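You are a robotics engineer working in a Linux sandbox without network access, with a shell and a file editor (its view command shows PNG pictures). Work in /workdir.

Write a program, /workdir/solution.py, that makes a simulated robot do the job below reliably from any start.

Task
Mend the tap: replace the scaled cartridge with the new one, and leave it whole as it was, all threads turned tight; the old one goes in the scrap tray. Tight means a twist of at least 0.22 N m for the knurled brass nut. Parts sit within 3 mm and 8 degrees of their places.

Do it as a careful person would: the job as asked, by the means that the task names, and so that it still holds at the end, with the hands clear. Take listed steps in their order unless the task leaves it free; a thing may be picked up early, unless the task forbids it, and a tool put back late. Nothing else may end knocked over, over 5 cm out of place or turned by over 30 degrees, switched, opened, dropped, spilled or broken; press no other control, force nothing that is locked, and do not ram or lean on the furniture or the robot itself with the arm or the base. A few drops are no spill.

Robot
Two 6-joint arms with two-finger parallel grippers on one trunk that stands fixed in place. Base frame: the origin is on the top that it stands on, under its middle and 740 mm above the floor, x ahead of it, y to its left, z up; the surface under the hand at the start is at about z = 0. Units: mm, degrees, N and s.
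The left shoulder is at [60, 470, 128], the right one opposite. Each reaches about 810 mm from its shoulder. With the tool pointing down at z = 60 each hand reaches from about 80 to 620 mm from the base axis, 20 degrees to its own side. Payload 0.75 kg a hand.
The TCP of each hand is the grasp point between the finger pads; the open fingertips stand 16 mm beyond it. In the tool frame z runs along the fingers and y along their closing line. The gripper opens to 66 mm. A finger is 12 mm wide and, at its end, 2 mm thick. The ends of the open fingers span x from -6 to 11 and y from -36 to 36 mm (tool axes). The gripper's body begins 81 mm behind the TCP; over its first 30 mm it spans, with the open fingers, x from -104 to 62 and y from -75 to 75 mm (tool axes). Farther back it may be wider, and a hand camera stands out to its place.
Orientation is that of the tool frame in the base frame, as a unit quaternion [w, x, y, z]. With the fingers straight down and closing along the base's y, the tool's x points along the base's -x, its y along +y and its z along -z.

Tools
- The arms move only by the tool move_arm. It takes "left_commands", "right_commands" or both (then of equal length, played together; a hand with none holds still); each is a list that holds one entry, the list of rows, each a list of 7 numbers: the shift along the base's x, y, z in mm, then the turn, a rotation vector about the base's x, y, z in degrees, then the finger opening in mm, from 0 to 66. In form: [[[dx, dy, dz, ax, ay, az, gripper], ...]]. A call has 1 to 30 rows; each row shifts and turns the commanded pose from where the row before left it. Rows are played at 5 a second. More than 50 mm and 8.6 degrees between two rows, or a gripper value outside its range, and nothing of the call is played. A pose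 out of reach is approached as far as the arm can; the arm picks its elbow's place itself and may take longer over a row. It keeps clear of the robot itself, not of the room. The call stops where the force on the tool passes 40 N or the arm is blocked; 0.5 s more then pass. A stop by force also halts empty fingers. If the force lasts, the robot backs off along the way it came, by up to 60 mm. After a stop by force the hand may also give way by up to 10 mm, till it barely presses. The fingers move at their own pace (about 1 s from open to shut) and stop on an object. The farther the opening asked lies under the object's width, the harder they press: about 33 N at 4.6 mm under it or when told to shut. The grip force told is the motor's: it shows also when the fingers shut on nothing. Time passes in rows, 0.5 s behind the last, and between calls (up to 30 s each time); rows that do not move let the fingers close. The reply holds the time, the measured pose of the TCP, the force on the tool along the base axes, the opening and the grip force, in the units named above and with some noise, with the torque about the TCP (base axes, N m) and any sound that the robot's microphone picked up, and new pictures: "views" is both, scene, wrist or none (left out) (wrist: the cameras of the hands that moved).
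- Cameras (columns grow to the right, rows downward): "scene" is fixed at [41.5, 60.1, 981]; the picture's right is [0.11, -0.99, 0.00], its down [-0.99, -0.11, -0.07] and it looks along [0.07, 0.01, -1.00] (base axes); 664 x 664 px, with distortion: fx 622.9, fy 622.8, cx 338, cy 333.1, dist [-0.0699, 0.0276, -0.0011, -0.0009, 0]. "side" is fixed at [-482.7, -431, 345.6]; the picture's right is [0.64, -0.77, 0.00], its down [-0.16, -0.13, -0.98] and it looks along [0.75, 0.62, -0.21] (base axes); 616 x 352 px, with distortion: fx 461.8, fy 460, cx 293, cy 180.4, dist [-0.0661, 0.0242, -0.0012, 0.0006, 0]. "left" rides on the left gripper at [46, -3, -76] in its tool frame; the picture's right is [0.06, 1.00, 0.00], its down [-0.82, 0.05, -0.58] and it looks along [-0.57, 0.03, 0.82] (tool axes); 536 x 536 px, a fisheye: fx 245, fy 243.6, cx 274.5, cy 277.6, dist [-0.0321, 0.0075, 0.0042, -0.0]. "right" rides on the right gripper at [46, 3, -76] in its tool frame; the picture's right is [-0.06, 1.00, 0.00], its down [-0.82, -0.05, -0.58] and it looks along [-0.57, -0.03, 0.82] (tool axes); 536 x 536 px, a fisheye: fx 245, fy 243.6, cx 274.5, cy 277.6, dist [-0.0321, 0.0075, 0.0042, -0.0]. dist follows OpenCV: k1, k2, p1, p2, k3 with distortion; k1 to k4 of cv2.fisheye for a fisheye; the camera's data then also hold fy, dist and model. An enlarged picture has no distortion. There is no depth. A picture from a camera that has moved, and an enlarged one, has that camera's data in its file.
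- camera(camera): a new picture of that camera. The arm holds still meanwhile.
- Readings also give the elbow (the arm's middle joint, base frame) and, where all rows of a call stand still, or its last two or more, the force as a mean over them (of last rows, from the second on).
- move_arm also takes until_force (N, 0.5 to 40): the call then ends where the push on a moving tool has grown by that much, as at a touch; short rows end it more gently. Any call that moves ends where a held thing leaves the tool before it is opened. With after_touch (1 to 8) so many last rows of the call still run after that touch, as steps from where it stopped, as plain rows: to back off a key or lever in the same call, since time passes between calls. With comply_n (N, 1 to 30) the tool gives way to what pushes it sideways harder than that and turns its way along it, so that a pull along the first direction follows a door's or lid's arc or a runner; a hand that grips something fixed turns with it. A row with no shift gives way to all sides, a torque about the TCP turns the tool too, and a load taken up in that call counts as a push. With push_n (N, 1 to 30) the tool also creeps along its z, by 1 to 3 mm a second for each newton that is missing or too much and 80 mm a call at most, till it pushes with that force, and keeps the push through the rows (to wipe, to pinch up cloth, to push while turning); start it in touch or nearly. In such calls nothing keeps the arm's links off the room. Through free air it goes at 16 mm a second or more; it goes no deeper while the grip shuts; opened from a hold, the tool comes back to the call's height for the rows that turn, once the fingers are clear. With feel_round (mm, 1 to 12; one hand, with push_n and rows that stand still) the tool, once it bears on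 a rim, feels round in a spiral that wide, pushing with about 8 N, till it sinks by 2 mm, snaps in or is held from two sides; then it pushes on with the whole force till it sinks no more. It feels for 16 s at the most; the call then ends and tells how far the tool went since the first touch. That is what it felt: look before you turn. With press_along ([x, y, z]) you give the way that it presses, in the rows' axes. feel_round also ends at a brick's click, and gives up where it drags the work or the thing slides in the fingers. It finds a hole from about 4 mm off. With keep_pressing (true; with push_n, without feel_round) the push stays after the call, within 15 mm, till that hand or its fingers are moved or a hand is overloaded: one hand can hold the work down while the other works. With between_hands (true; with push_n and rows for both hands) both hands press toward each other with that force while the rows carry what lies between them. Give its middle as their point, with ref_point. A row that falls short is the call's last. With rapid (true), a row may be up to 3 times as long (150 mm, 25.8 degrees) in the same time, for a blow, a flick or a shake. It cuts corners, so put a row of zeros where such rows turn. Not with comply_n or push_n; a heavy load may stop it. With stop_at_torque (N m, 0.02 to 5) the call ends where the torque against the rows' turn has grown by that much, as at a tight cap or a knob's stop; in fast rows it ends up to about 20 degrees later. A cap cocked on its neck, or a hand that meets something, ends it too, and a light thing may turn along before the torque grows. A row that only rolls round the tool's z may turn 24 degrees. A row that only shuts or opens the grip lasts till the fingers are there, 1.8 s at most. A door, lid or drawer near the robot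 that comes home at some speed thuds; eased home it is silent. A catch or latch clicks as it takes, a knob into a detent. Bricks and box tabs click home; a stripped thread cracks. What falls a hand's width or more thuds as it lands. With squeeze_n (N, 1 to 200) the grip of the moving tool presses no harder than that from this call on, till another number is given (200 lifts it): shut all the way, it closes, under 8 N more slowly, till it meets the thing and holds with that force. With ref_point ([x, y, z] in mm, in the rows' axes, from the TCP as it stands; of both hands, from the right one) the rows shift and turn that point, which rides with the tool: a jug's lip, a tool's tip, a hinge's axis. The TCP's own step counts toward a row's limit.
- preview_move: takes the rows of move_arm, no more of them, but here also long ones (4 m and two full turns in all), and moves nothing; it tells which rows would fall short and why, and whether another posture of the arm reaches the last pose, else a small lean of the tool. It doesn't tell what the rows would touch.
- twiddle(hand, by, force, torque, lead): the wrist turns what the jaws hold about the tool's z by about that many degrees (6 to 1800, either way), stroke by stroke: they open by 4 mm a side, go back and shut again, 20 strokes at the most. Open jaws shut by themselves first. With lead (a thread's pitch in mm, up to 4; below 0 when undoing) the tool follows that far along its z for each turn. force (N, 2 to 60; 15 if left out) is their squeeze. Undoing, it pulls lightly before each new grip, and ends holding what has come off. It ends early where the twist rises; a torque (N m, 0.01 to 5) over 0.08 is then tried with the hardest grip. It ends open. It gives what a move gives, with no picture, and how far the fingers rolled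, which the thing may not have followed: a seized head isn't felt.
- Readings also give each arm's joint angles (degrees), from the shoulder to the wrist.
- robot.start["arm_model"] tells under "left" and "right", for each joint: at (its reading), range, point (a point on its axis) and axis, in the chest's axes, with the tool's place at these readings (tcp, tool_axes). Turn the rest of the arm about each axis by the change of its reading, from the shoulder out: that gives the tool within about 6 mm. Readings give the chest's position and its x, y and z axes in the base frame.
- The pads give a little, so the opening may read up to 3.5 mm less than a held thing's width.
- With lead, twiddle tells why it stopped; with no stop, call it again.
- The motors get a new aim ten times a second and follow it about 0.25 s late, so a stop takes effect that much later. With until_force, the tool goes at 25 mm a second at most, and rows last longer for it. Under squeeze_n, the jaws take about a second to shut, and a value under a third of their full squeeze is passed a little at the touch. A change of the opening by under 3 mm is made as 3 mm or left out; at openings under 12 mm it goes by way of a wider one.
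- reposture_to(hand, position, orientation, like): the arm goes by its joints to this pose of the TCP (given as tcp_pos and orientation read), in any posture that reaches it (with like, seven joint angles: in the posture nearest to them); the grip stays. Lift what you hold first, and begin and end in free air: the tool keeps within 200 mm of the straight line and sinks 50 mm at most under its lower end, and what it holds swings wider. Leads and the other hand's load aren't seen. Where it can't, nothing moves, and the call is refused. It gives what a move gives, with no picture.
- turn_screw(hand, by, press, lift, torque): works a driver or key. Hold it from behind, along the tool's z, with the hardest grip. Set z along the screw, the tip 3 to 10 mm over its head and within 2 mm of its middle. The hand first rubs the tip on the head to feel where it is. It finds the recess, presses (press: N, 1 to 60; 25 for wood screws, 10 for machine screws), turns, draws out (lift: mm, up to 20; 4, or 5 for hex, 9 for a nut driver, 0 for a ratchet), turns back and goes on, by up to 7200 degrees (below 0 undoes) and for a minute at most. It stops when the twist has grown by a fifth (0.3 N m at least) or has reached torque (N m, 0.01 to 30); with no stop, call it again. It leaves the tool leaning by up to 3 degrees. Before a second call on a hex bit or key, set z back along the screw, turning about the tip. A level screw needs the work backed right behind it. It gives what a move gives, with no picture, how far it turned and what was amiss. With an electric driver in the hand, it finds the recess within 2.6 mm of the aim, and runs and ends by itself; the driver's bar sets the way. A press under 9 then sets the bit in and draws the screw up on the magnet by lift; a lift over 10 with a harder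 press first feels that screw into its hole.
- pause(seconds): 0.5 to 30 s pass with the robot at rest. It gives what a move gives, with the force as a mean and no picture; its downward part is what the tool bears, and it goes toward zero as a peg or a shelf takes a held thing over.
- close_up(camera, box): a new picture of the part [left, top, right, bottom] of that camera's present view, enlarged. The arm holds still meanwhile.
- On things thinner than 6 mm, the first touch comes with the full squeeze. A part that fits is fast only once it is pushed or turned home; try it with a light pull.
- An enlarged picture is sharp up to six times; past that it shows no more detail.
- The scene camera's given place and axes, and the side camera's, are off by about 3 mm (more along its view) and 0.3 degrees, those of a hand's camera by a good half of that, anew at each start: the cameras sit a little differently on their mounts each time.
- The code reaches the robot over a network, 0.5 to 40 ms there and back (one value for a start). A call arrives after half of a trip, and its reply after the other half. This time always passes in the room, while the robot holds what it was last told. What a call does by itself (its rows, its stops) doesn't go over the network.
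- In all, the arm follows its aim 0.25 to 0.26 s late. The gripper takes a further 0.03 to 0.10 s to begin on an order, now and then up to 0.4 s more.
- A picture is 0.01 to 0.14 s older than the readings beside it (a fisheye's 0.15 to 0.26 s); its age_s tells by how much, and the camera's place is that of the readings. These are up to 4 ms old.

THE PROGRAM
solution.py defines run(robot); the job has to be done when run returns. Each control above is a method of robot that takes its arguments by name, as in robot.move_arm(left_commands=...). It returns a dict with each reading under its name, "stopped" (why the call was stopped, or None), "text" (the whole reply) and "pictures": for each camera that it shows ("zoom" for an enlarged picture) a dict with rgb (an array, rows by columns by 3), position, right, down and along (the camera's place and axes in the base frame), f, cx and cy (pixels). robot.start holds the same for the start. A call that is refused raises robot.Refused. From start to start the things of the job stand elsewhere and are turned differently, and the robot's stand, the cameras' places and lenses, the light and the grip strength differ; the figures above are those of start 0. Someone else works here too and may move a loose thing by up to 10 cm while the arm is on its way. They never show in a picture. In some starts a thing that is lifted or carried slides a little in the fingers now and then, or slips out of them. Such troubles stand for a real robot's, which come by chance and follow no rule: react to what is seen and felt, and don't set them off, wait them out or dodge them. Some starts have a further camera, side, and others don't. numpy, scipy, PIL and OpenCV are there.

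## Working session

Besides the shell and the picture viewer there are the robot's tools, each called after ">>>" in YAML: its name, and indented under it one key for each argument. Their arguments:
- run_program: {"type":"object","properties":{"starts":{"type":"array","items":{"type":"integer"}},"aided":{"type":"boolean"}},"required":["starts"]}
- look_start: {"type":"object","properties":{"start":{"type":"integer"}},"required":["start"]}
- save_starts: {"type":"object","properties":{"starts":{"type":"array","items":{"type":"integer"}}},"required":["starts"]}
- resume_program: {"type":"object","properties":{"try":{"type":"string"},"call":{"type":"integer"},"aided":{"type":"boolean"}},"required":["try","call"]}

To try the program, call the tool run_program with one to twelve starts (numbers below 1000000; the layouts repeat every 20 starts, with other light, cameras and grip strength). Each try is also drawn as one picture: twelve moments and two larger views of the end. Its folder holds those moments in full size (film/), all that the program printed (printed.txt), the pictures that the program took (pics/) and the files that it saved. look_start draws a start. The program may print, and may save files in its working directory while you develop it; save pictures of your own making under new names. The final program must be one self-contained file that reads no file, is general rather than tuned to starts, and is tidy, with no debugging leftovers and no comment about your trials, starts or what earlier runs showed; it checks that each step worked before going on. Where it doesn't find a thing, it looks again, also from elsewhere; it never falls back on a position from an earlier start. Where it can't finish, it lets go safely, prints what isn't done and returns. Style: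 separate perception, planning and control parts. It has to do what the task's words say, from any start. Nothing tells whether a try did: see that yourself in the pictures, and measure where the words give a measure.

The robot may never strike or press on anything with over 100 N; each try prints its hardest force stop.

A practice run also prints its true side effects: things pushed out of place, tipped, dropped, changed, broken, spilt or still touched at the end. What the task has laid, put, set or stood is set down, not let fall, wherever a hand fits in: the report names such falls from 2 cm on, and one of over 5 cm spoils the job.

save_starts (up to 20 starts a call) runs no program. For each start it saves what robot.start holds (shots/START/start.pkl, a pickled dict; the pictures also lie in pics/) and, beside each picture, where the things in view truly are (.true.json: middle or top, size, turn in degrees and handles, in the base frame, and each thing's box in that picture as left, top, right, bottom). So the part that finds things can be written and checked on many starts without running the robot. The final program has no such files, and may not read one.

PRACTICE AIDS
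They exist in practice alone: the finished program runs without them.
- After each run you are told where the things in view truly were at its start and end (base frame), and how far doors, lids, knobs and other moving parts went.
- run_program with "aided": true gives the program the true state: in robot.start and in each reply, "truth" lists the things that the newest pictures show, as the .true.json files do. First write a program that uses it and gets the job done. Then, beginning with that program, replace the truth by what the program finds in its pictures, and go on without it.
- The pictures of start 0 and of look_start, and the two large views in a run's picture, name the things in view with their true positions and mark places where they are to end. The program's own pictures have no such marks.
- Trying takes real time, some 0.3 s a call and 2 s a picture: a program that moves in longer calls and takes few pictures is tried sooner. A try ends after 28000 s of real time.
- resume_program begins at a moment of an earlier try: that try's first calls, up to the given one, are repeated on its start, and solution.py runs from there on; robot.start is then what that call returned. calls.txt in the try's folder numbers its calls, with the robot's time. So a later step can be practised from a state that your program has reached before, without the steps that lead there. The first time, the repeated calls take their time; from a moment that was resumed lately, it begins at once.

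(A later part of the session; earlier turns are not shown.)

View /workdir/runs/075_start255/film.png

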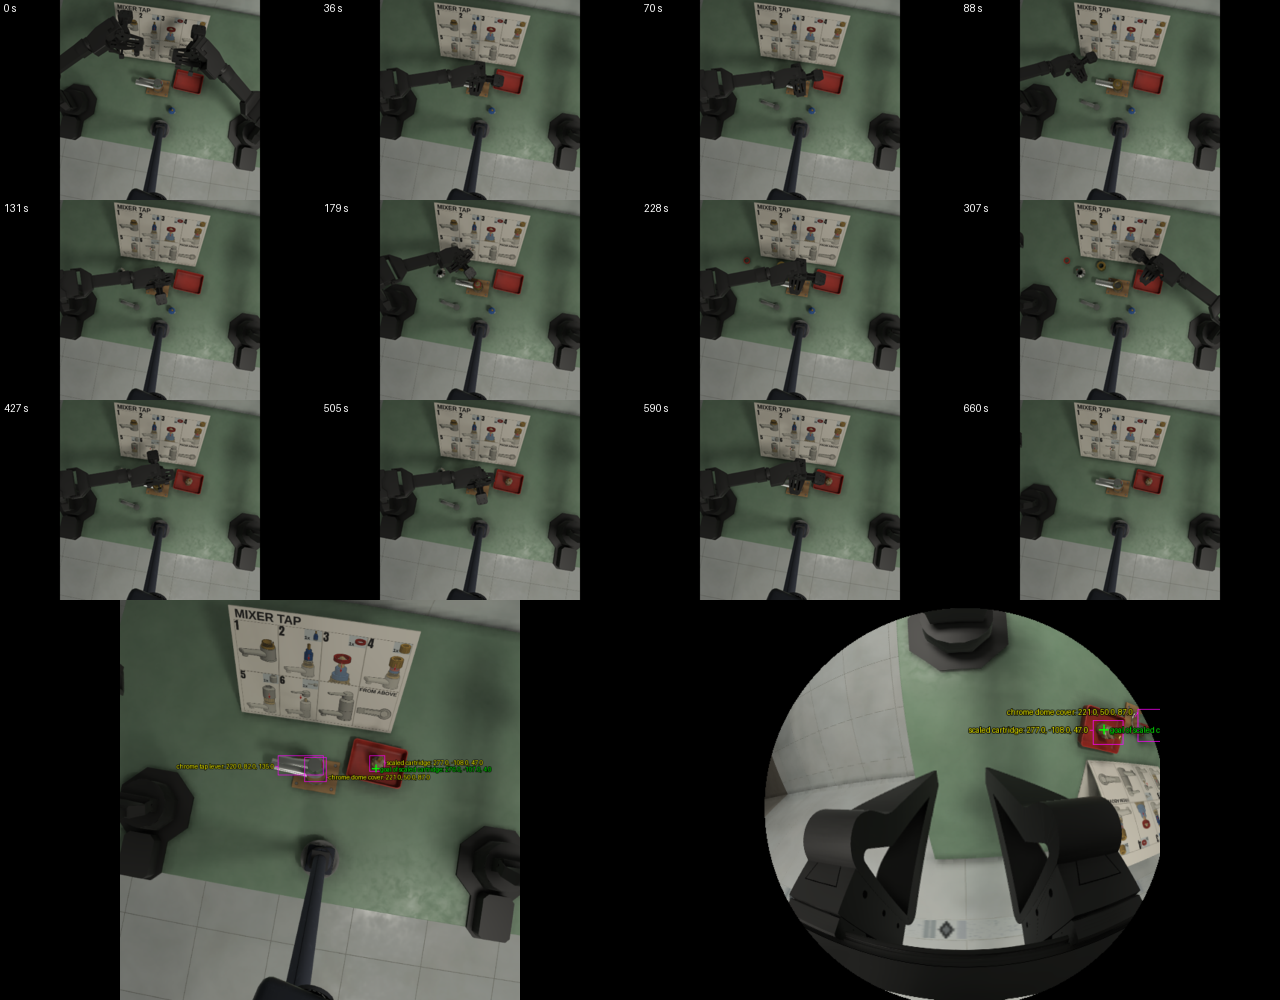

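>>> run_program:
  starts: [264,265,266,267,268,269,270,271,272,273,274,275]

```text
start 264: the program ran to its end; ended at 659 s after 421 calls; force stops 0; side effects: none; picture: runs/076_start264/film.png
truly, at the start (base frame, mm): cartridge middle [280.0, -47.0, 43.0], turned -145.0 degrees; chrome dome cover middle [221.0, 50.0, 87.0], turned -180.0 degrees; chrome tap lever middle [221.0, 82.0, 135.0], turned -180.0 degrees; scrap tray top [211.0, -273.0, 4.0], turned -92.0 degrees; tap leaflet middle [439.0, 258.0, 133.0], turned -83.0 degrees; scrap tray middle [211.0, -273.0, 15.0], turned -92.0 degrees
truly, at the end (base frame, mm): cartridge middle [221.0, 49.0, 91.0], turned 180.0 degrees; chrome dome cover middle [221.0, 50.0, 87.0], turned 175.0 degrees; chrome tap lever middle [220.0, 82.0, 135.0], turned -178.0 degrees; scaled cartridge middle [208.0, -273.0, 47.0], turned 141.0 degrees; scrap tray top [211.0, -273.0, 4.0], turned -92.0 degrees; tap leaflet middle [439.0, 258.0, 133.0], turned -83.0 degrees; scrap tray middle [211.0, -273.0, 15.0], turned -92.0 degrees
find the things
take off the lever
take off the dome cover
take off the nut
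  the left arm stopped: stopped in row 6 (left hand): the held thing left the tool; the commanded pose is now the measured one
take off the ring
put the scaled cartridge into the scrap tray
fit the new cartridge
fit the ring
fit the nut
fit the dome cover
fit the lever
move the hands clear
The tap is mended.

start 265: the program ran to its end; ended at 612 s after 376 calls; force stops 0; side effects: none; picture: runs/076_start265/film.png
truly, at the start (base frame, mm): cartridge middle [119.0, -29.0, 43.0], turned -45.0 degrees; chrome dome cover middle [271.0, 100.0, 87.0], turned -180.0 degrees; chrome tap lever middle [271.0, 132.0, 135.0], turned -180.0 degrees; scrap tray top [377.0, -146.0, 4.0], turned -125.0 degrees; tap leaflet middle [487.0, 310.0, 133.0], turned -99.0 degrees; scrap tray middle [377.0, -146.0, 15.0], turned -125.0 degrees
truly, at the end (base frame, mm): cartridge middle [271.0, 99.0, 91.0], turned 179.0 degrees; chrome dome cover middle [271.0, 100.0, 87.0], turned -180.0 degrees; chrome tap lever middle [270.0, 132.0, 135.0], turned -178.0 degrees; scaled cartridge middle [377.0, -148.0, 47.0], turned 139.0 degrees; scrap tray top [377.0, -146.0, 4.0], turned -125.0 degrees; tap leaflet middle [487.0, 310.0, 133.0], turned -99.0 degrees
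find the things
take off the lever
take off the dome cover
take off the nut
take off the ring
put the scaled cartridge into the scrap tray
fit the new cartridge
fit the ring
fit the nut
fit the dome cover
fit the lever
move the hands clear
The tap is mended.

start 266: the program ran to its end; ended at 636 s after 405 calls; force stops 0; side effects: none; picture: runs/076_start266/film.png
truly, at the start (base frame, mm): cartridge middle [158.0, -1.0, 43.0], turned -128.0 degrees; chrome dome cover middle [121.0, 100.0, 87.0], turned -180.0 degrees; chrome tap lever middle [121.0, 132.0, 135.0], turned 180.0 degrees; scrap tray top [123.0, -162.0, 4.0], turned -89.0 degrees; tap leaflet middle [460.0, 332.0, 133.0], turned -69.0 degrees
truly, at the end (base frame, mm): cartridge middle [121.0, 99.0, 91.0], turned -179.0 degrees; chrome dome cover middle [121.0, 100.0, 87.0], turned -178.0 degrees; chrome tap lever middle [121.0, 132.0, 135.0], turned -180.0 degrees; scaled cartridge middle [119.0, -157.0, 47.0], turned 171.0 degrees; scrap tray top [123.0, -162.0, 4.0], turned -89.0 degrees; tap leaflet middle [460.0, 332.0, 133.0], turned -69.0 degrees
find the things
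take off the lever
take off the dome cover
take off the nut
take off the ring
put the scaled cartridge into the scrap tray
fit the new cartridge
  the new cartridge has shifted in the fingers
fit the ring
fit the nut
fit the dome cover
fit the lever
move the hands clear
The tap is mended.

start 267: the program ran to its end; ended at 620 s after 379 calls; force stops 0; side effects: none; picture: runs/076_start267/film.png
truly, at the start (base frame, mm): cartridge middle [194.0, -145.0, 43.0], turned 36.0 degrees; chrome dome cover middle [221.0, 0.0, 87.0], turned -180.0 degrees; chrome tap lever middle [221.0, 32.0, 135.0], turned -180.0 degrees; scrap tray top [224.0, -308.0, 4.0], turned -108.0 degrees; tap leaflet middle [441.0, 103.0, 133.0], turned -108.0 degrees; scrap tray middle [224.0, -308.0, 15.0], turned -108.0 degrees
truly, at the end (base frame, mm): cartridge middle [221.0, -1.0, 91.0], turned 179.0 degrees; chrome dome cover middle [221.0, 0.0, 87.0], turned 175.0 degrees; chrome tap lever middle [222.0, 32.0, 135.0], turned 179.0 degrees; scaled cartridge middle [225.0, -308.0, 47.0], turned 140.0 degrees; scrap tray top [224.0, -308.0, 4.0], turned -108.0 degrees; scrap tray middle [224.0, -308.0, 15.0], turned -108.0 degrees
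find the things
take off the lever
take off the dome cover
take off the nut
take off the ring
put the scaled cartridge into the scrap tray
fit the new cartridge
fit the ring
fit the nut
fit the dome cover
fit the lever
move the hands clear
The tap is mended.

start 268: the program ran to its end; ended at 546 s after 224 calls; force stops 0; side effects: none; picture: runs/076_start268/film.png
truly, at the start (base frame, mm): cartridge middle [149.0, 88.0, 43.0], turned -117.0 degrees; chrome dome cover middle [271.0, 100.0, 87.0], turned -180.0 degrees; chrome tap lever middle [271.0, 132.0, 135.0], turned 180.0 degrees; scrap tray top [267.0, -133.0, 4.0], turned -81.0 degrees; scrap tray middle [267.0, -133.0, 15.0], turned -81.0 degrees; tap leaflet middle [495.0, 309.0, 133.0], turned -90.0 degrees
truly, at the end (base frame, mm): cartridge middle [149.0, 88.0, 43.0], turned -117.0 degrees; red clamp ring middle [340.0, 264.0, 4.0], turned 60.0 degrees; knurled brass nut middle [279.0, 325.0, 16.0], turned -51.0 degrees; chrome dome cover middle [59.0, 162.0, 29.0], turned 151.0 degrees; chrome tap lever middle [163.0, 238.0, 18.0], turned 172.0 degrees; scaled cartridge middle [266.0, -129.0, 47.0], turned 161.0 degrees; scrap tray top [267.0, -133.0, 4.0], turned -81.0 degrees; tap leaflet middle [495.0, 309.0, 133.0], turned -90.0 degrees
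find the things
take off the lever
take off the dome cover
take off the nut
take off the ring
put the scaled cartridge into the scrap tray
  the right arm stopped: stopped in row 11 (right hand): the held thing left the tool; the commanded pose is now the measured one
Stopped: the scaled cartridge is nowhere to be seen. Not done: put the scaled cartridge into the scrap tray; fit the new cartridge; fit the ring; fit the nut; fit the dome cover; fit the lever; move the hands clear.

start 269: the program ran to its end; ended at 615 s after 377 calls; force stops 0; side effects: none; picture: runs/076_start269/film.png
truly, at the start (base frame, mm): cartridge middle [207.0, 20.0, 43.0], turned 7.0 degrees; chrome dome cover middle [271.0, 100.0, 87.0], turned -180.0 degrees; chrome tap lever middle [271.0, 132.0, 135.0], turned 180.0 degrees; scrap tray top [349.0, -110.0, 4.0], turned 83.0 degrees; scrap tray middle [349.0, -110.0, 15.0], turned 83.0 degrees; tap leaflet middle [609.0, 193.0, 133.0], turned -96.0 degrees
truly, at the end (base frame, mm): cartridge middle [271.0, 99.0, 91.0], turned 179.0 degrees; chrome dome cover middle [271.0, 100.0, 87.0], turned -180.0 degrees; chrome tap lever middle [270.0, 132.0, 135.0], turned -178.0 degrees; scaled cartridge middle [348.0, -110.0, 47.0], turned 140.0 degrees; scrap tray top [349.0, -110.0, 4.0], turned 83.0 degrees
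find the things
take off the lever
take off the dome cover
take off the nut
take off the ring
put the scaled cartridge into the scrap tray
fit the new cartridge
fit the ring
fit the nut
fit the dome cover
fit the lever
move the hands clear
The tap is mended.

start 270: the program ran to its end; ended at 582 s after 354 calls; force stops 0; side effects: none; picture: runs/076_start270/film.png
truly, at the start (base frame, mm): cartridge middle [302.0, 137.0, 43.0], turned 23.0 degrees; chrome dome cover middle [171.0, 100.0, 87.0], turned -180.0 degrees; chrome tap lever middle [171.0, 132.0, 135.0], turned 180.0 degrees; scrap tray top [116.0, -171.0, 4.0], turned 125.0 degrees; tap leaflet middle [464.0, 115.0, 133.0], turned -90.0 degrees
truly, at the end (base frame, mm): cartridge middle [171.0, 98.0, 91.0], turned 180.0 degrees; chrome dome cover middle [171.0, 100.0, 87.0], turned 179.0 degrees; chrome tap lever middle [171.0, 132.0, 135.0], turned 180.0 degrees; scaled cartridge middle [115.0, -170.0, 47.0], turned 170.0 degrees; scrap tray top [116.0, -171.0, 4.0], turned 125.0 degrees
find the things
take off the lever
take off the dome cover
take off the nut
take off the ring
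put the scaled cartridge into the scrap tray
fit the new cartridge
fit the ring
fit the nut
fit the dome cover
fit the lever
move the hands clear
The tap is mended.

start 271: the program ran to its end; ended at 707 s after 422 calls; force stops 0; side effects: none; picture: runs/076_start271/film.png
truly, at the start (base frame, mm): cartridge middle [5.0, -92.0, 43.0], turned 13.0 degrees; chrome dome cover middle [171.0, 50.0, 87.0], turned -180.0 degrees; chrome tap lever middle [171.0, 82.0, 135.0], turned -180.0 degrees; scrap tray top [276.0, -134.0, 4.0], turned -55.0 degrees; tap leaflet middle [446.0, 267.0, 133.0], turned -82.0 degrees; scrap tray middle [276.0, -134.0, 15.0], turned -55.0 degrees
truly, at the end (base frame, mm): cartridge middle [171.0, 48.0, 91.0], turned 176.0 degrees; chrome dome cover middle [171.0, 50.0, 87.0], turned 179.0 degrees; chrome tap lever middle [172.0, 81.0, 135.0], turned 178.0 degrees; scaled cartridge middle [274.0, -138.0, 47.0], turned 149.0 degrees; scrap tray top [276.0, -134.0, 4.0], turned -55.0 degrees; tap leaflet middle [446.0, 267.0, 133.0], turned -82.0 degrees
find the things
take off the lever
take off the dome cover
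take off the nut
take off the ring
put the scaled cartridge into the scrap tray
fit the new cartridge
  the new cartridge stood awkwardly and has been moved
fit the ring
fit the nut
fit the dome cover
fit the lever
move the hands clear
The tap is mended.

start 272: the program ran to its end; ended at 604 s after 355 calls; force stops 0; side effects: none; picture: runs/076_start272/film.png
truly, at the start (base frame, mm): cartridge middle [285.0, 149.0, 43.0], turned -146.0 degrees; chrome dome cover middle [171.0, 100.0, 87.0], turned -180.0 degrees; chrome tap lever middle [171.0, 132.0, 135.0], turned 180.0 degrees; scrap tray top [112.0, -143.0, 4.0], turned -68.0 degrees; tap leaflet middle [468.0, 133.0, 133.0], turned -95.0 degrees
truly, at the end (base frame, mm): cartridge middle [171.0, 99.0, 91.0], turned 180.0 degrees; chrome dome cover middle [171.0, 100.0, 87.0], turned -178.0 degrees; chrome tap lever middle [170.0, 132.0, 135.0], turned -179.0 degrees; scaled cartridge middle [111.0, -146.0, 47.0], turned 170.0 degrees; scrap tray top [112.0, -143.0, 4.0], turned -68.0 degrees
find the things
take off the lever
take off the dome cover
take off the nut
take off the ring
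put the scaled cartridge into the scrap tray
fit the new cartridge
fit the ring
fit the nut
fit the dome cover
fit the lever
move the hands clear
The tap is mended.

start 273: the program ran to its end; ended at 651 s after 393 calls; force stops 0; side effects: none; picture: runs/076_start273/film.png
truly, at the start (base frame, mm): cartridge middle [174.0, 118.0, 43.0], turned 171.0 degrees; chrome dome cover middle [271.0, 100.0, 87.0], turned -180.0 degrees; chrome tap lever middle [271.0, 132.0, 135.0], turned -180.0 degrees; scrap tray top [288.0, -104.0, 4.0], turned 24.0 degrees; scrap tray middle [288.0, -104.0, 15.0], turned 24.0 degrees; tap leaflet middle [507.0, 155.0, 133.0], turned -90.0 degrees
truly, at the end (base frame, mm): cartridge middle [271.0, 99.0, 91.0], turned -179.0 degrees; chrome dome cover middle [271.0, 100.0, 87.0], turned -179.0 degrees; chrome tap lever middle [271.0, 132.0, 135.0], turned 180.0 degrees; scaled cartridge middle [288.0, -110.0, 47.0], turned 151.0 degrees; scrap tray top [290.0, -108.0, 4.0], turned 26.0 degrees
find the things
take off the lever
take off the dome cover
take off the nut
take off the ring
put the scaled cartridge into the scrap tray
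  the right arm stopped: stopped in row 8 (right hand): the held thing left the tool; the commanded pose is now the measured one
fit the new cartridge
fit the ring
fit the nut
fit the dome cover
fit the lever
move the hands clear
The tap is mended.

start 274: the program ran to its end; ended at 574 s after 354 calls; force stops 0; side effects: none; picture: runs/076_start274/film.png
truly, at the start (base frame, mm): cartridge middle [385.0, -82.0, 43.0], turned -154.0 degrees; chrome dome cover middle [271.0, 0.0, 87.0], turned -180.0 degrees; chrome tap lever middle [271.0, 32.0, 135.0], turned 180.0 degrees; scrap tray top [249.0, -162.0, 4.0], turned 5.0 degrees; scrap tray middle [249.0, -162.0, 15.0], turned 5.0 degrees; tap leaflet middle [528.0, 210.0, 133.0], turned -88.0 degrees
truly, at the end (base frame, mm): cartridge middle [271.0, -1.0, 91.0], turned 180.0 degrees; chrome dome cover middle [271.0, 0.0, 87.0], turned 177.0 degrees; chrome tap lever middle [271.0, 32.0, 135.0], turned 180.0 degrees; scaled cartridge middle [248.0, -166.0, 47.0], turned 149.0 degrees; scrap tray top [249.0, -162.0, 4.0], turned 5.0 degrees; tap leaflet middle [528.0, 210.0, 133.0], turned -88.0 degrees; scrap tray middle [249.0, -162.0, 15.0], turned 5.0 degrees
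find the things
take off the lever
take off the dome cover
take off the nut
take off the ring
put the scaled cartridge into the scrap tray
fit the new cartridge
fit the ring
fit the nut
fit the dome cover
fit the lever
move the hands clear
The tap is mended.

start 275: the program ran to its end; ended at 622 s after 396 calls; force stops 0; side effects: none; picture: runs/076_start275/film.png
truly, at the start (base frame, mm): cartridge middle [106.0, -45.0, 43.0], turned 159.0 degrees; chrome dome cover middle [221.0, 50.0, 87.0], turned -180.0 degrees; chrome tap lever middle [221.0, 82.0, 135.0], turned 180.0 degrees; scrap tray top [276.0, -107.0, 4.0], turned -94.0 degrees; scrap tray middle [276.0, -107.0, 15.0], turned -94.0 degrees; tap leaflet middle [463.0, 78.0, 133.0], turned -89.0 degrees
truly, at the end (base frame, mm): cartridge middle [221.0, 49.0, 91.0], turned 180.0 degrees; chrome dome cover middle [221.0, 50.0, 87.0], turned 180.0 degrees; chrome tap lever middle [221.0, 82.0, 135.0], turned -180.0 degrees; scaled cartridge middle [278.0, -108.0, 47.0], turned 151.0 degrees; scrap tray top [276.0, -107.0, 4.0], turned -94.0 degrees
find the things
take off the lever
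take off the dome cover
take off the nut
take off the ring
put the scaled cartridge into the scrap tray
fit the new cartridge
fit the ring
fit the nut
fit the dome cover
fit the lever
move the hands clear
The tap is mended.
```

View /workdir/runs/076_start268/film.png

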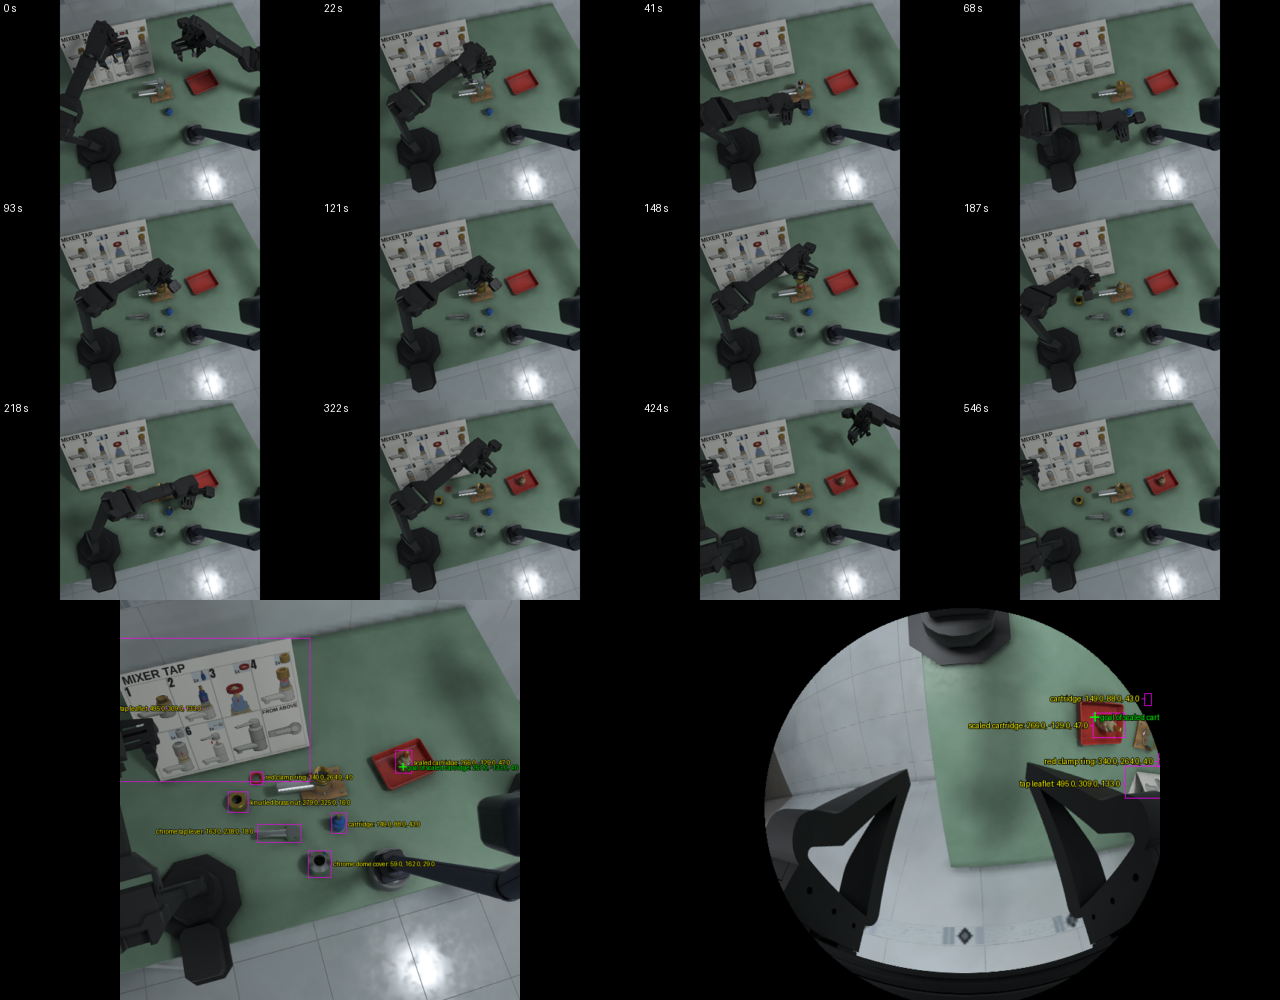

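```bash
cd /workdir; ls runs/076_start268 runs/076_start268/pics | head -120; sed -n 120,230p runs/076_start268/calls.txt | cut -c1-220; ls src; wc -l src/*
```

```text
runs/076_start268:
calls.txt
film
film.png
pics
printed.txt
solution.py

runs/076_start268/pics:
000_left.json
000_left.png
000_right.json
000_right.png
000_scene.json
000_scene.png
000_side.json
000_side.png
002_left.json
002_left.png
005_right.json
005_right.png
006_scene.json
006_scene.png
009_zoom.json
009_zoom.png
010_left.json
010_left.png
011_zoom.json
011_zoom.png
013_zoom.json
013_zoom.png
016_zoom.json
016_zoom.png
019_zoom.json
019_zoom.png
021_zoom.json
021_zoom.png
027_scene.json
027_scene.png
029_zoom.json
029_zoom.png
038_zoom.json
038_zoom.png
041_zoom.json
041_zoom.png
047_scene.json
047_scene.png
049_zoom.json
049_zoom.png
059_zoom.json
059_zoom.png
062_zoom.json
062_zoom.png
112_scene.json
112_scene.png
114_zoom.json
114_zoom.png
123_zoom.json
123_zoom.png
126_zoom.json
126_zoom.png
131_zoom.json
131_zoom.png
133_scene.json
133_scene.png
135_zoom.json
135_zoom.png
144_zoom.json
144_zoom.png
145_scene.json
145_scene.png
147_zoom.json
147_zoom.png
153_scene.json
153_scene.png
155_zoom.json
155_zoom.png
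163_zoom.json
163_zoom.png
168_zoom.json
168_zoom.png
169_right.json
169_right.png
170_zoom.json
170_zoom.png
172_zoom.json
172_zoom.png
174_zoom.json
174_zoom.png
188_scene.json
188_scene.png
190_zoom.json
190_zoom.png
192_zoom.json
192_zoom.png
196_zoom.json
196_zoom.png
198_zoom.json
198_zoom.png
201_zoom.json
201_zoom.png
203_zoom.json
203_zoom.png
206_zoom.json
206_zoom.png
208_zoom.json
208_zoom.png
211_left.json
211_left.png
214_zoom.json
214_zoom.png
216_zoom.json
216_zoom.png
221_left.json
221_left.png
223_left.json
223_left.png
227_zoom.json
227_zoom.png
229_zoom.json
120 194.6 s close_up
121 194.8 s camera
122 200.3 s move_arm
123 200.4 s close_up
124 202.2 s move_arm
125 203.3 s move_arm
126 204.6 s move_arm
127 206.8 s move_arm
128 206.8 s camera
129 210.6 s move_arm
130 210.6 s close_up
131 212.0 s move_arm
132 214.2 s move_arm
133 216.3 s move_arm
134 217.0 s move_arm
135 218.3 s move_arm
136 219.9 s move_arm
137 219.9 s close_up
138 226.9 s move_arm
139 228.4 s move_arm
140 234.0 s move_arm
141 234.0 s close_up
142 234.0 s camera
143 234.3 s close_up
144 236.4 s move_arm
145 236.4 s close_up
146 239.0 s move_arm
147 239.0 s close_up
148 239.3 s preview_move
149 240.5 s move_arm
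150 242.2 s move_arm
151 243.3 s move_arm
152 244.7 s move_arm
153 246.0 s move_arm
154 249.4 s move_arm
155 250.3 s move_arm
156 251.0 s move_arm
157 252.3 s move_arm
158 254.1 s move_arm
159 259.6 s move_arm
160 259.6 s camera
161 266.0 s move_arm
162 266.0 s close_up
163 270.2 s move_arm
164 270.2 s close_up
165 292.5 s move_arm
166 298.7 s move_arm
167 298.8 s close_up
168 303.1 s move_arm
169 303.1 s close_up
170 322.1 s move_arm
171 322.1 s close_up
172 326.4 s move_arm
173 326.5 s close_up
174 345.8 s move_arm
175 345.9 s close_up
176 350.2 s move_arm
177 350.2 s close_up
178 370.1 s move_arm
179 370.2 s camera
180 374.9 s move_arm
181 381.0 s move_arm
182 381.1 s close_up
183 385.4 s move_arm
184 385.4 s close_up
185 402.2 s move_arm
186 404.5 s move_arm
187 409.9 s move_arm
188 409.9 s camera
189 412.6 s move_arm
190 412.6 s camera
191 419.1 s move_arm
192 423.8 s move_arm
193 423.9 s close_up
194 428.2 s move_arm
195 428.2 s close_up
196 450.7 s move_arm
197 451.6 s move_arm
198 454.8 s move_arm
199 454.8 s camera
200 458.1 s move_arm
201 462.4 s move_arm
202 462.5 s camera
203 465.0 s move_arm
204 465.0 s camera
205 469.0 s move_arm
206 469.0 s close_up
207 473.4 s move_arm
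208 473.4 s close_up
209 497.6 s move_arm
210 497.6 s camera
211 502.7 s move_arm
212 502.7 s close_up
213 509.3 s move_arm
214 509.4 s close_up
215 527.0 s move_arm
216 527.0 s camera
217 530.4 s move_arm
218 536.0 s move_arm
219 536.0 s close_up
220 537.5 s move_arm
221 538.2 s move_arm
222 539.6 s move_arm
223 540.7 s move_arm
224 546.3 s move_arm
a_head.py
c1_shapes.py
c2_things.py
d1_view.py
d2_lug.py
d3_fallen.py
e1_arm.py
e2_bench.py
e3_leaning.py
f1_hand.py
f2_crew.py
g1_scout.py
g2_job.py
   136 src/a_head.py
   227 src/c1_shapes.py
   146 src/c2_things.py
   244 src/d1_view.py
    28 src/d2_lug.py
   112 src/d3_fallen.py
   112 src/e1_arm.py
   275 src/e2_bench.py
   115 src/e3_leaning.py
   209 src/f1_hand.py
    61 src/f2_crew.py
   273 src/g1_scout.py
   437 src/g2_job.py
  2375 total
```

```bash
cd /workdir; cat src/g2_job.py
```

```text
# ======================================================================================
# The job: handling things
# ======================================================================================

ATTEMPTS = 10
PITCH = 1.33  # of the nut's thread
TIGHT = 0.45  # N m as read, which takes in the friction of the wrist


class Mender:
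    def __init__(self, robot):
        self.robot, self.bench = robot, Bench()
        self.crew = Crew(robot, self.bench)
        self.scout = Scout(robot, self.bench, self.crew)

    def steps(self):
        yield "find the things", self.scout.survey
        for part in COVERS:
            yield f"take off the {part.name}", partial(self.take_off, part)
        yield "put the scaled cartridge into the scrap tray", self.scrap
        for part in (NEW_CARTRIDGE, *COVERS[::-1]):
            yield f"fit the {part.name}", partial(self.put_on, part)
        yield "move the hands clear", partial(self.crew.use, None)

    def attempt(self, step):
        """Do a step; after a mishap, put things in order and do it again."""
        for count in range(ATTEMPTS):
            try:
                if count:
                    self.recover()
                return step()
            except Mishap as mishap:
                print(f"  {mishap}")
        raise GiveUp("it went wrong again and again")

    # After a mishap

    def recover(self):
        self.empty_hand()
        for part in list(self.bench.lost):
            self.rescue(part)

    def empty_hand(self):
        """Get the hand that is at work empty and clear."""
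        hand, bench = self.crew.engaged, self.bench
        if hand is None:
            return
        hand.set_fingers(hand.width)
        part = hand.load
        # Fingers that have lost their load over the tap may have shut on the tap instead.
        on_tap = (part and bench.at_tap(hand.pose) and hand.pose[2, 3] < STEM_TOP + 22
                  and abs(hand.opening - part.width) > 3)
        if part and hand.width == SHUT and hand.opening > 4 and not on_tap:
            bench.shunned.append(hand.pose[:2, 3])
            if part in bench.lost:
                return self.land(hand)
            if part not in bench.places:
                if bench.at_tap(hand.pose):
                    self.lift(hand, STEM_TOP)
                return self.park(hand, hand.pose[:2, 3])
            hand.touch_down()
        if part:
            bench.lose(part, hand.pose)
        self.let_go(hand)

    def withdraw(self):
        """Break the job off: put down what is held, if need be on what is below, and move clear."""
        def put_down():
            for hand in self.crew.hands:
                if hand.load:
                    with suppress(Mishap):
                        hand.touch_down()
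                    self.let_go(hand)

        for step in (self.empty_hand, put_down, partial(self.crew.use, None)):
            with suppress(Mishap, GiveUp, self.robot.Refused):
                step()

    def let_go(self, hand):
        self.release(hand)
        hand.rise(max(min(hand.arm.ceiling(hand.pose[:2, 3]), 190) - hand.pose[2, 3], 0))
        hand.width = OPEN

    def rescue(self, part):
        """Find a lost part, and stand it up at a free place unless it stands already."""
        for _ in range(5):
            placed = self.scout.find_lost(part)
            if placed is None:
                del self.bench.lost[part]
                return
            self.land(self.pick_leaning(part, placed))
        raise Mishap(f"the {part.name} does not come to stand")

    def shift(self, part):
        """Move a part that cannot be taken from above to a free place, and begin the step anew."""
        placed = self.bench.places[part]
        self.bench.lose(part, placed)
        self.land(self.pick_leaning(part, placed))
        raise Mishap(f"the {part.name} stood awkwardly and has been moved")

    def approach(self, placed, opening, plan):
        """Bring a hand over the end of one of the ways planned for its arm: the hand, the end."""
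        crew = self.crew
        for hand in sorted(crew.hands, key=lambda hand: hand is not crew.nearest(placed)):
            self.scout.make_ready(hand)
            hand.width = opening
            tool = crew.swing_in(hand, plan(self.bench, hand.arm))
            if tool is not None:
                return hand, tool
        return None, None

    def push_out(self, part, placed):
        """Push a part that cannot be gripped where it lies, and begin the step anew."""
        hand, tool = self.approach(placed, SHUT, partial(pushes, part=part, placed=placed))
        if hand is None:
            raise Mishap(f"no hand can get at the {part.name}")
        over, middle = hand.pose, placed @ pose(part.middle)
        push = pose(PUSH * unit(step_between(tool, middle)[:3] * [1, 1, 0]))
        self.bench.lose(part, push @ middle)
        hand.glide(upright(z=8) @ tool, pace=8)
        hand.settle(tool, within=2)
        hand.glide(push @ tool, pace=4)
        hand.glide(pose(push[:3, 3] * 0.9) @ tool, pace=4)
        hand.rise(over[2, 3] - tool[2, 3])
        raise Mishap(f"the {part.name} was hemmed in and has been pushed")

    def pick_leaning(self, part, placed):
        """Take a part that lies anyhow, and give the hand that holds it."""
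        for opening in wide_opening(part) - np.array([0, 10, 20]):
            plan = partial(grasps, part=part, placed=placed, opening=opening)
            hand, tool = self.approach(placed, float(opening), plan)
            if hand:
                break
        else:
            self.push_out(part, placed)
        over, goal = hand.pose, self.scout.see_lying(hand, part, placed) @ tool
        hand.settle(upright(z=45) @ goal, within=2.5)
        hand.glide(upright(z=8) @ goal, pace=8)
        hand.settle(upright(z=8) @ goal, within=1.5)
        hand.glide(goal, pace=4)
        hand.set_fingers(SHUT)
        if all(abs(hand.opening - width) > 6 for *_, width in grips(part)):
            raise Mishap(f"the {part.name} is not between the fingers as it should be")
        hand.rise(over[2, 3] - goal[2, 3], pace=8)
        hand.load, hand.held = part, inverse(tool) @ placed
        return hand

    def land(self, hand):
        """Set down a load that lies aslant in the fingers; pressing swings it onto its foot."""
        bench, part = self.bench, hand.load
        near = bench.places[TAP][:2, 3]
        tool = self.crew.swing_in(hand, landings(bench, hand.arm, part, hand.held, near))
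        if tool is None:
            raise GiveUp(f"there is no free place for the {part.name}")
        hand.glide(upright(z=16) @ tool, pace=10)
        hand.touch_down()
        hand.press(10)
        hand.press(1)
        bench.lose(part, hand.load_pose @ pose(part.middle))
        self.release(hand)

    # Picking up and setting down

    def pick(self, hand, part, for_tap=False):
        """Take a part from the tap or from the table, and lift it clear."""
        bench, scout = self.bench, self.scout
        scout.make_ready(hand)
        fitted = part in bench.fitted
        screwed = fitted and part is NUT
        hand.width = min(part.width + 24, OPEN)
        if part is NEW_CARTRIDGE and for_tap and not fitted:
            scout.read_lug(hand)
        yaw = bench.stroke(hand.arm)[0] if screwed else bench.grip_yaw(hand.arm, part, for_tap)
        if yaw is None:
            self.shift(part)
        self.crew.travel(hand, bench.hover(part, yaw), least=120)
        if not fitted:
            scout.see_on_table(hand, part)
        elif not scout.see_on_tap(hand, part):
            bench.lose(part, bench.places[part])
            raise Mishap(f"the {part.name} does not show on the tap")
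        place = bench.places[part]
        if fitted and abs(place[2, 3] - part.seat) < 2.5:
            place[2, 3] = part.seat
        if part.grip_yaws:
            yaw += wrap(yaw_of(place) - yaw, 90)
        xy = carry(place, [0, 0, min(part.grip, part.height)])[:2]
        goal = upright(*xy, place[2, 3] + part.grip, yaw) @ DOWN
        if not (fitted or hand.can_follow([bench.hover(part, yaw), goal])):
            self.shift(part)
        hand.settle(bench.hover(part, yaw), within=2.5)
        hand.glide(upright(z=3) @ goal, pace=10)
        hand.settle(goal, within=1.2, within_height=1.0)
        hand.load, hand.held = part, inverse(goal) @ place
        self.take_hold(hand)
        if screwed:
            self.unscrew(hand)
        if fitted and part is RING:
            self.leave_cartridge(hand)
        self.lift(hand, (NECK_TOP if part in CARTRIDGES else STEM_TOP) if fitted else 0)
        self.check_hold(hand)
        bench.take(part)

    def leave_cartridge(self, hand):
        """Raise the ring a little and make sure that the cartridge under it does not follow."""
        bench = self.bench
        hand.rise(8, pace=4)
        bench.places[RING] = hand.load_pose
        for part in bench.fitted.intersection(CARTRIDGES):
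            if self.scout.see_on_tap(hand, part) and bench.places[part][2, 3] > part.seat + 4:
                bench.fit(part)
                raise Mishap("the fingers have caught the cartridge as well as the ring")

    @staticmethod
    def lift(hand, over):
        """Raise the hand until its load is clear of this height."""
        height = max(over + 14 + hand.held[2, 3], hand.pose[2, 3])
        hand.glide(upright(*hand.pose[:2, 3], height, yaw_of(hand.pose)) @ DOWN, pace=8)

    def take_hold(self, hand):
        hand.set_fingers(SHUT)
        self.check_hold(hand)

    @staticmethod
    def check_hold(hand):
        if abs(hand.opening - hand.load.width) > 3:
            raise Mishap(f"the {hand.load.name} is not between the fingers as it should be")

    @staticmethod
    def release(hand):
        hand.play([np.array([0, 0, 2.5, 0, 0, 0])])
        hand.set_fingers(hand.opening + 20)
        hand.load = None

    def set_down(self, hand, xy, floor=0.0):
        """Stand the part that the hand holds at this place."""
        bench, part = self.bench, hand.load
        self.scout.see_load(hand)
        hand.glide(upright(*xy, floor + 12, yaw_of(hand.load_pose)) @ inverse(hand.held), pace=10)
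        hand.touch_down()
        place = upright(*hand.load_pose[:2, 3], floor, yaw_of(hand.load_pose))
        self.release(hand)
        bench.places[part] = place
        hand.glide(bench.hover(part, yaw_of(hand.pose)))
        self.scout.see_on_table(hand, part)

    def park(self, hand, near, others=()):
        """Stand the hand's load at a free place that the other hands given reach as well."""
        bench, part = self.bench, hand.load
        self.scout.refresh()
        xy = bench.free_spots([each.arm for each in (hand, *others)], part, near)[0]
        twist = hand.arm.twist(hand.pose[:2, 3], yaw_of(hand.pose))
        yaw = bench.best_yaw(hand.arm, xy, part.grip, twist=twist,
                             load=righted(hand.held, hand.underside))
        self.crew.travel(hand, upright(*xy, hand.held[2, 3] + 24, yaw) @ DOWN)
        self.set_down(hand, xy)

    def fetch(self, part, goal, for_tap=False):
        """Get a part into a hand that reaches the goal, by way of the table if need be."""
        crew, places = self.crew, self.bench.places
        takers, givers = crew.able(goal), crew.able(places[part])
        if not takers:
            raise GiveUp(f"the place for the {part.name} is out of reach")
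        if not givers:
            self.shift(part)
        if not crew.able(places[part], goal):
            between = (places[part][:2, 3] + goal[:2, 3]) / 2
            self.pick(givers[0], part)
            self.park(givers[0], between, takers[:1])
        hand = next(iter(crew.able(places[part], goal)), takers[0])
        self.pick(hand, part, for_tap)
        return hand

    # The nut

    def regrip(self, hand, yaw):
        """Open the fingers round the nut, turn the wrist to this yaw and take hold again."""
        hand.set_fingers(OPEN)
        arm, xy = hand.arm, hand.pose[:2, 3]
        hand.roll(arm.twist(xy, yaw_of(hand.pose)) - arm.twist(xy, yaw))
        middle = self.bench.seat(NUT, NUT.proud / 2 + NUT.grip)[:3, 3]
        hand.settle(upright(*middle, yaw) @ DOWN, within=1.3)
        self.take_hold(hand)

    def turn_nut(self, hand, angle, **options):
        rolled = hand.roll(angle, **options)
        self.check_hold(hand)
        return rolled

    def unscrew(self, hand):
        low, high = self.bench.stroke(hand.arm)
        loose = self.bench.places[NUT][2, 3] > NUT.seat + NUT.proud - 1.5
        to_go = 0 if loose else 360 * NUT.proud / PITCH + 90
        for stroke in range(20):
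            height = hand.pose[2, 3]
            if stroke or not loose:
                to_go -= self.turn_nut(hand, -np.clip(to_go + 10, 70, high - low))
            if to_go <= 0:
                hand.rise(18, pace=4)
                if hand.pose[2, 3] - height > 8:
                    return
                hand.play([np.array([0, 0, -18, 0, 0, 0])])
            self.regrip(hand, low)
        raise Mishap("the nut does not come off")

    def screw(self, hand):
        low, high = self.bench.stroke(hand.arm)
        self.turn_nut(hand, min(high - low, 150), pace=15, **pushing(3))
        self.bench.fit(NUT)
        for _ in range(24):
            self.regrip(hand, high)
            self.turn_nut(hand, high - low, pace=10, stop_at_torque=0.15)
            if hand.reply["stopped"]:
                self.regrip(hand, high)
                for _ in range(20):
                    hand.play([np.r_[0, 0, 0, 3 * hand.roll_axis], STILL, STILL])
                    if -hand.torque > TIGHT:
                        return
        raise Mishap("the nut does not come tight")

    # The steps

    def take_off(self, part):
        if part in self.bench.fitted:
            tap = self.bench.places[TAP]
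            hand = self.crew.nearest(tap)
            self.pick(hand, part)
            self.park(hand, tap[:2, 3])

    def scrap(self):
        bench, part = self.bench, OLD_CARTRIDGE
        if bench.in_tray(bench.places[part]):
            return
        self.scout.refresh()
        hand, height = self.fetch(part, bench.places[TRAY]), part.grip + 55
        for _ in range(4):
            known = bench.places[TRAY]
            yaw = bench.best_yaw(hand.arm, known[:2, 3], part.grip, {TRAY})
            self.crew.travel(hand, upright(*known[:2, 3], height, yaw) @ DOWN, least=height)
            place = self.scout.spot(hand.look(), TRAY, known[:2, 3], 130)
            if place is None:
                self.scout.hunt(TRAY)
                continue
            bench.places[TRAY] = place
            if distance(place, known) < 20:
                self.set_down(hand, place[:2, 3], TRAY_FLOOR)
                break
        if part not in bench.places or not bench.in_tray(bench.places[part]):
            raise Mishap("the scaled cartridge is not in the scrap tray")

    def line_up(self, hand):
        """Bring the hand's load upright over its seat, just short of where it may touch."""
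        bench, part = self.bench, hand.load
        tap = bench.places[TAP]
        yaw = yaw_of(tap) - yaw_of(hand.load_pose) + yaw_of(hand.pose)  # the part is then as it was
        if part is NUT:
            yaw = bench.stroke(hand.arm)[1]
        elif not part.grip_yaws:
            yaws = yaw + np.arange(-180, 180, 10.0)
            twist = np.clip(hand.arm.twist(tap[:2, 3], yaw), -60, 60)
            yaw = yaws[bench.merit_at_tap(hand.arm, part, yaws, twist).argmax()]
        over = NECK_TOP if part in CARTRIDGES else STEM_TOP
        self.crew.travel(hand, upright(*tap[:2, 3], over + 18 + part.grip, yaw) @ DOWN)
        view = self.scout.see_load(hand)
        if view is None or not firmly_held(part, hand.held):
            raise Mishap(f"the {part.name} has shifted in the fingers")
        self.scout.sight_tap(hand, view, [tap], spread(1, 1, 1.5, 0.3, 0.3, 0.5), tap)
        turn = 0 if part.grip_yaws else yaw_of(hand.load_pose) - yaw_of(tap)
        goal = bench.seat(part) @ upright(yaw=turn) @ inverse(hand.held)
        hand.settle(upright(z=over + 14 - part.seat) @ goal, within=1.5, lever=part.grip)
        if over > part.seat + part.entry:
            hand.glide(upright(z=part.entry + 13) @ goal, pace=6)
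        hand.settle(upright(z=part.entry + 3) @ goal, within=0.8, lever=part.grip, sink=3.5)

    def feel_in(self, hand):
        """Lower the load onto the tap, working it in where it catches; tell whether it is in."""
        part = hand.load
        depth = part.seat + part.proud + 3
        for count in range(4):
            if count:
                miss = step_between(hand.load_pose, self.bench.seat(part))[:2]
                hand.stir(miss, swing=8 if part.grip_yaws and count > 1 else 0)
            hand.touch_down()
            if count and hand.load_pose[2, 3] > depth:
                self.scout.see_load(hand)
            if hand.load_pose[2, 3] < depth:
                return True
            if tilt_of(hand.load_pose) > 5:
                break
        return False

    def insert(self, hand):
        for _ in range(4):
            self.line_up(hand)
            hand.snapped = False
            if self.feel_in(hand):
                return
            self.lift(hand, NECK_TOP if hand.load in CARTRIDGES else STEM_TOP)
        raise Mishap(f"the {hand.load.name} does not go in")

    @staticmethod
    def snap_home(hand):
        for force in (8, 14, 19, 24, 29, 30):
            if not hand.snapped:
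                hand.press(force)
        hand.press(1)
        if not hand.snapped:
            raise Mishap(f"the {hand.load.name} does not snap home")

    def put_on(self, part):
        bench = self.bench
        hand = self.fetch(part, bench.places[TAP], for_tap=True)
        self.insert(hand)
        if part is NUT:
            self.screw(hand)
        elif part.proud:
            self.snap_home(hand)
        self.release(hand)
        bench.fit(part)
        hand.glide(bench.hover(part, yaw_of(hand.pose)))
        if not self.scout.see_on_tap(hand, part) or bench.places[part][2, 3] > part.seat + 2.8:
            raise Mishap(f"the {part.name} does not sit as it should")
        bench.fit(part)


def run(robot):
    mender = Mender(robot)
    steps = list(mender.steps())
    for index, (name, step) in enumerate(steps):
        print(name)
        try:
            mender.attempt(step)
        except Exception as reason:  # whatever it was, the hands have to let go safely
            print(f"Stopped: {reason}. Not done: {'; '.join(name for name, _ in steps[index:])}.")
            mender.withdraw()
            return
    print("The tap is mended.")
```

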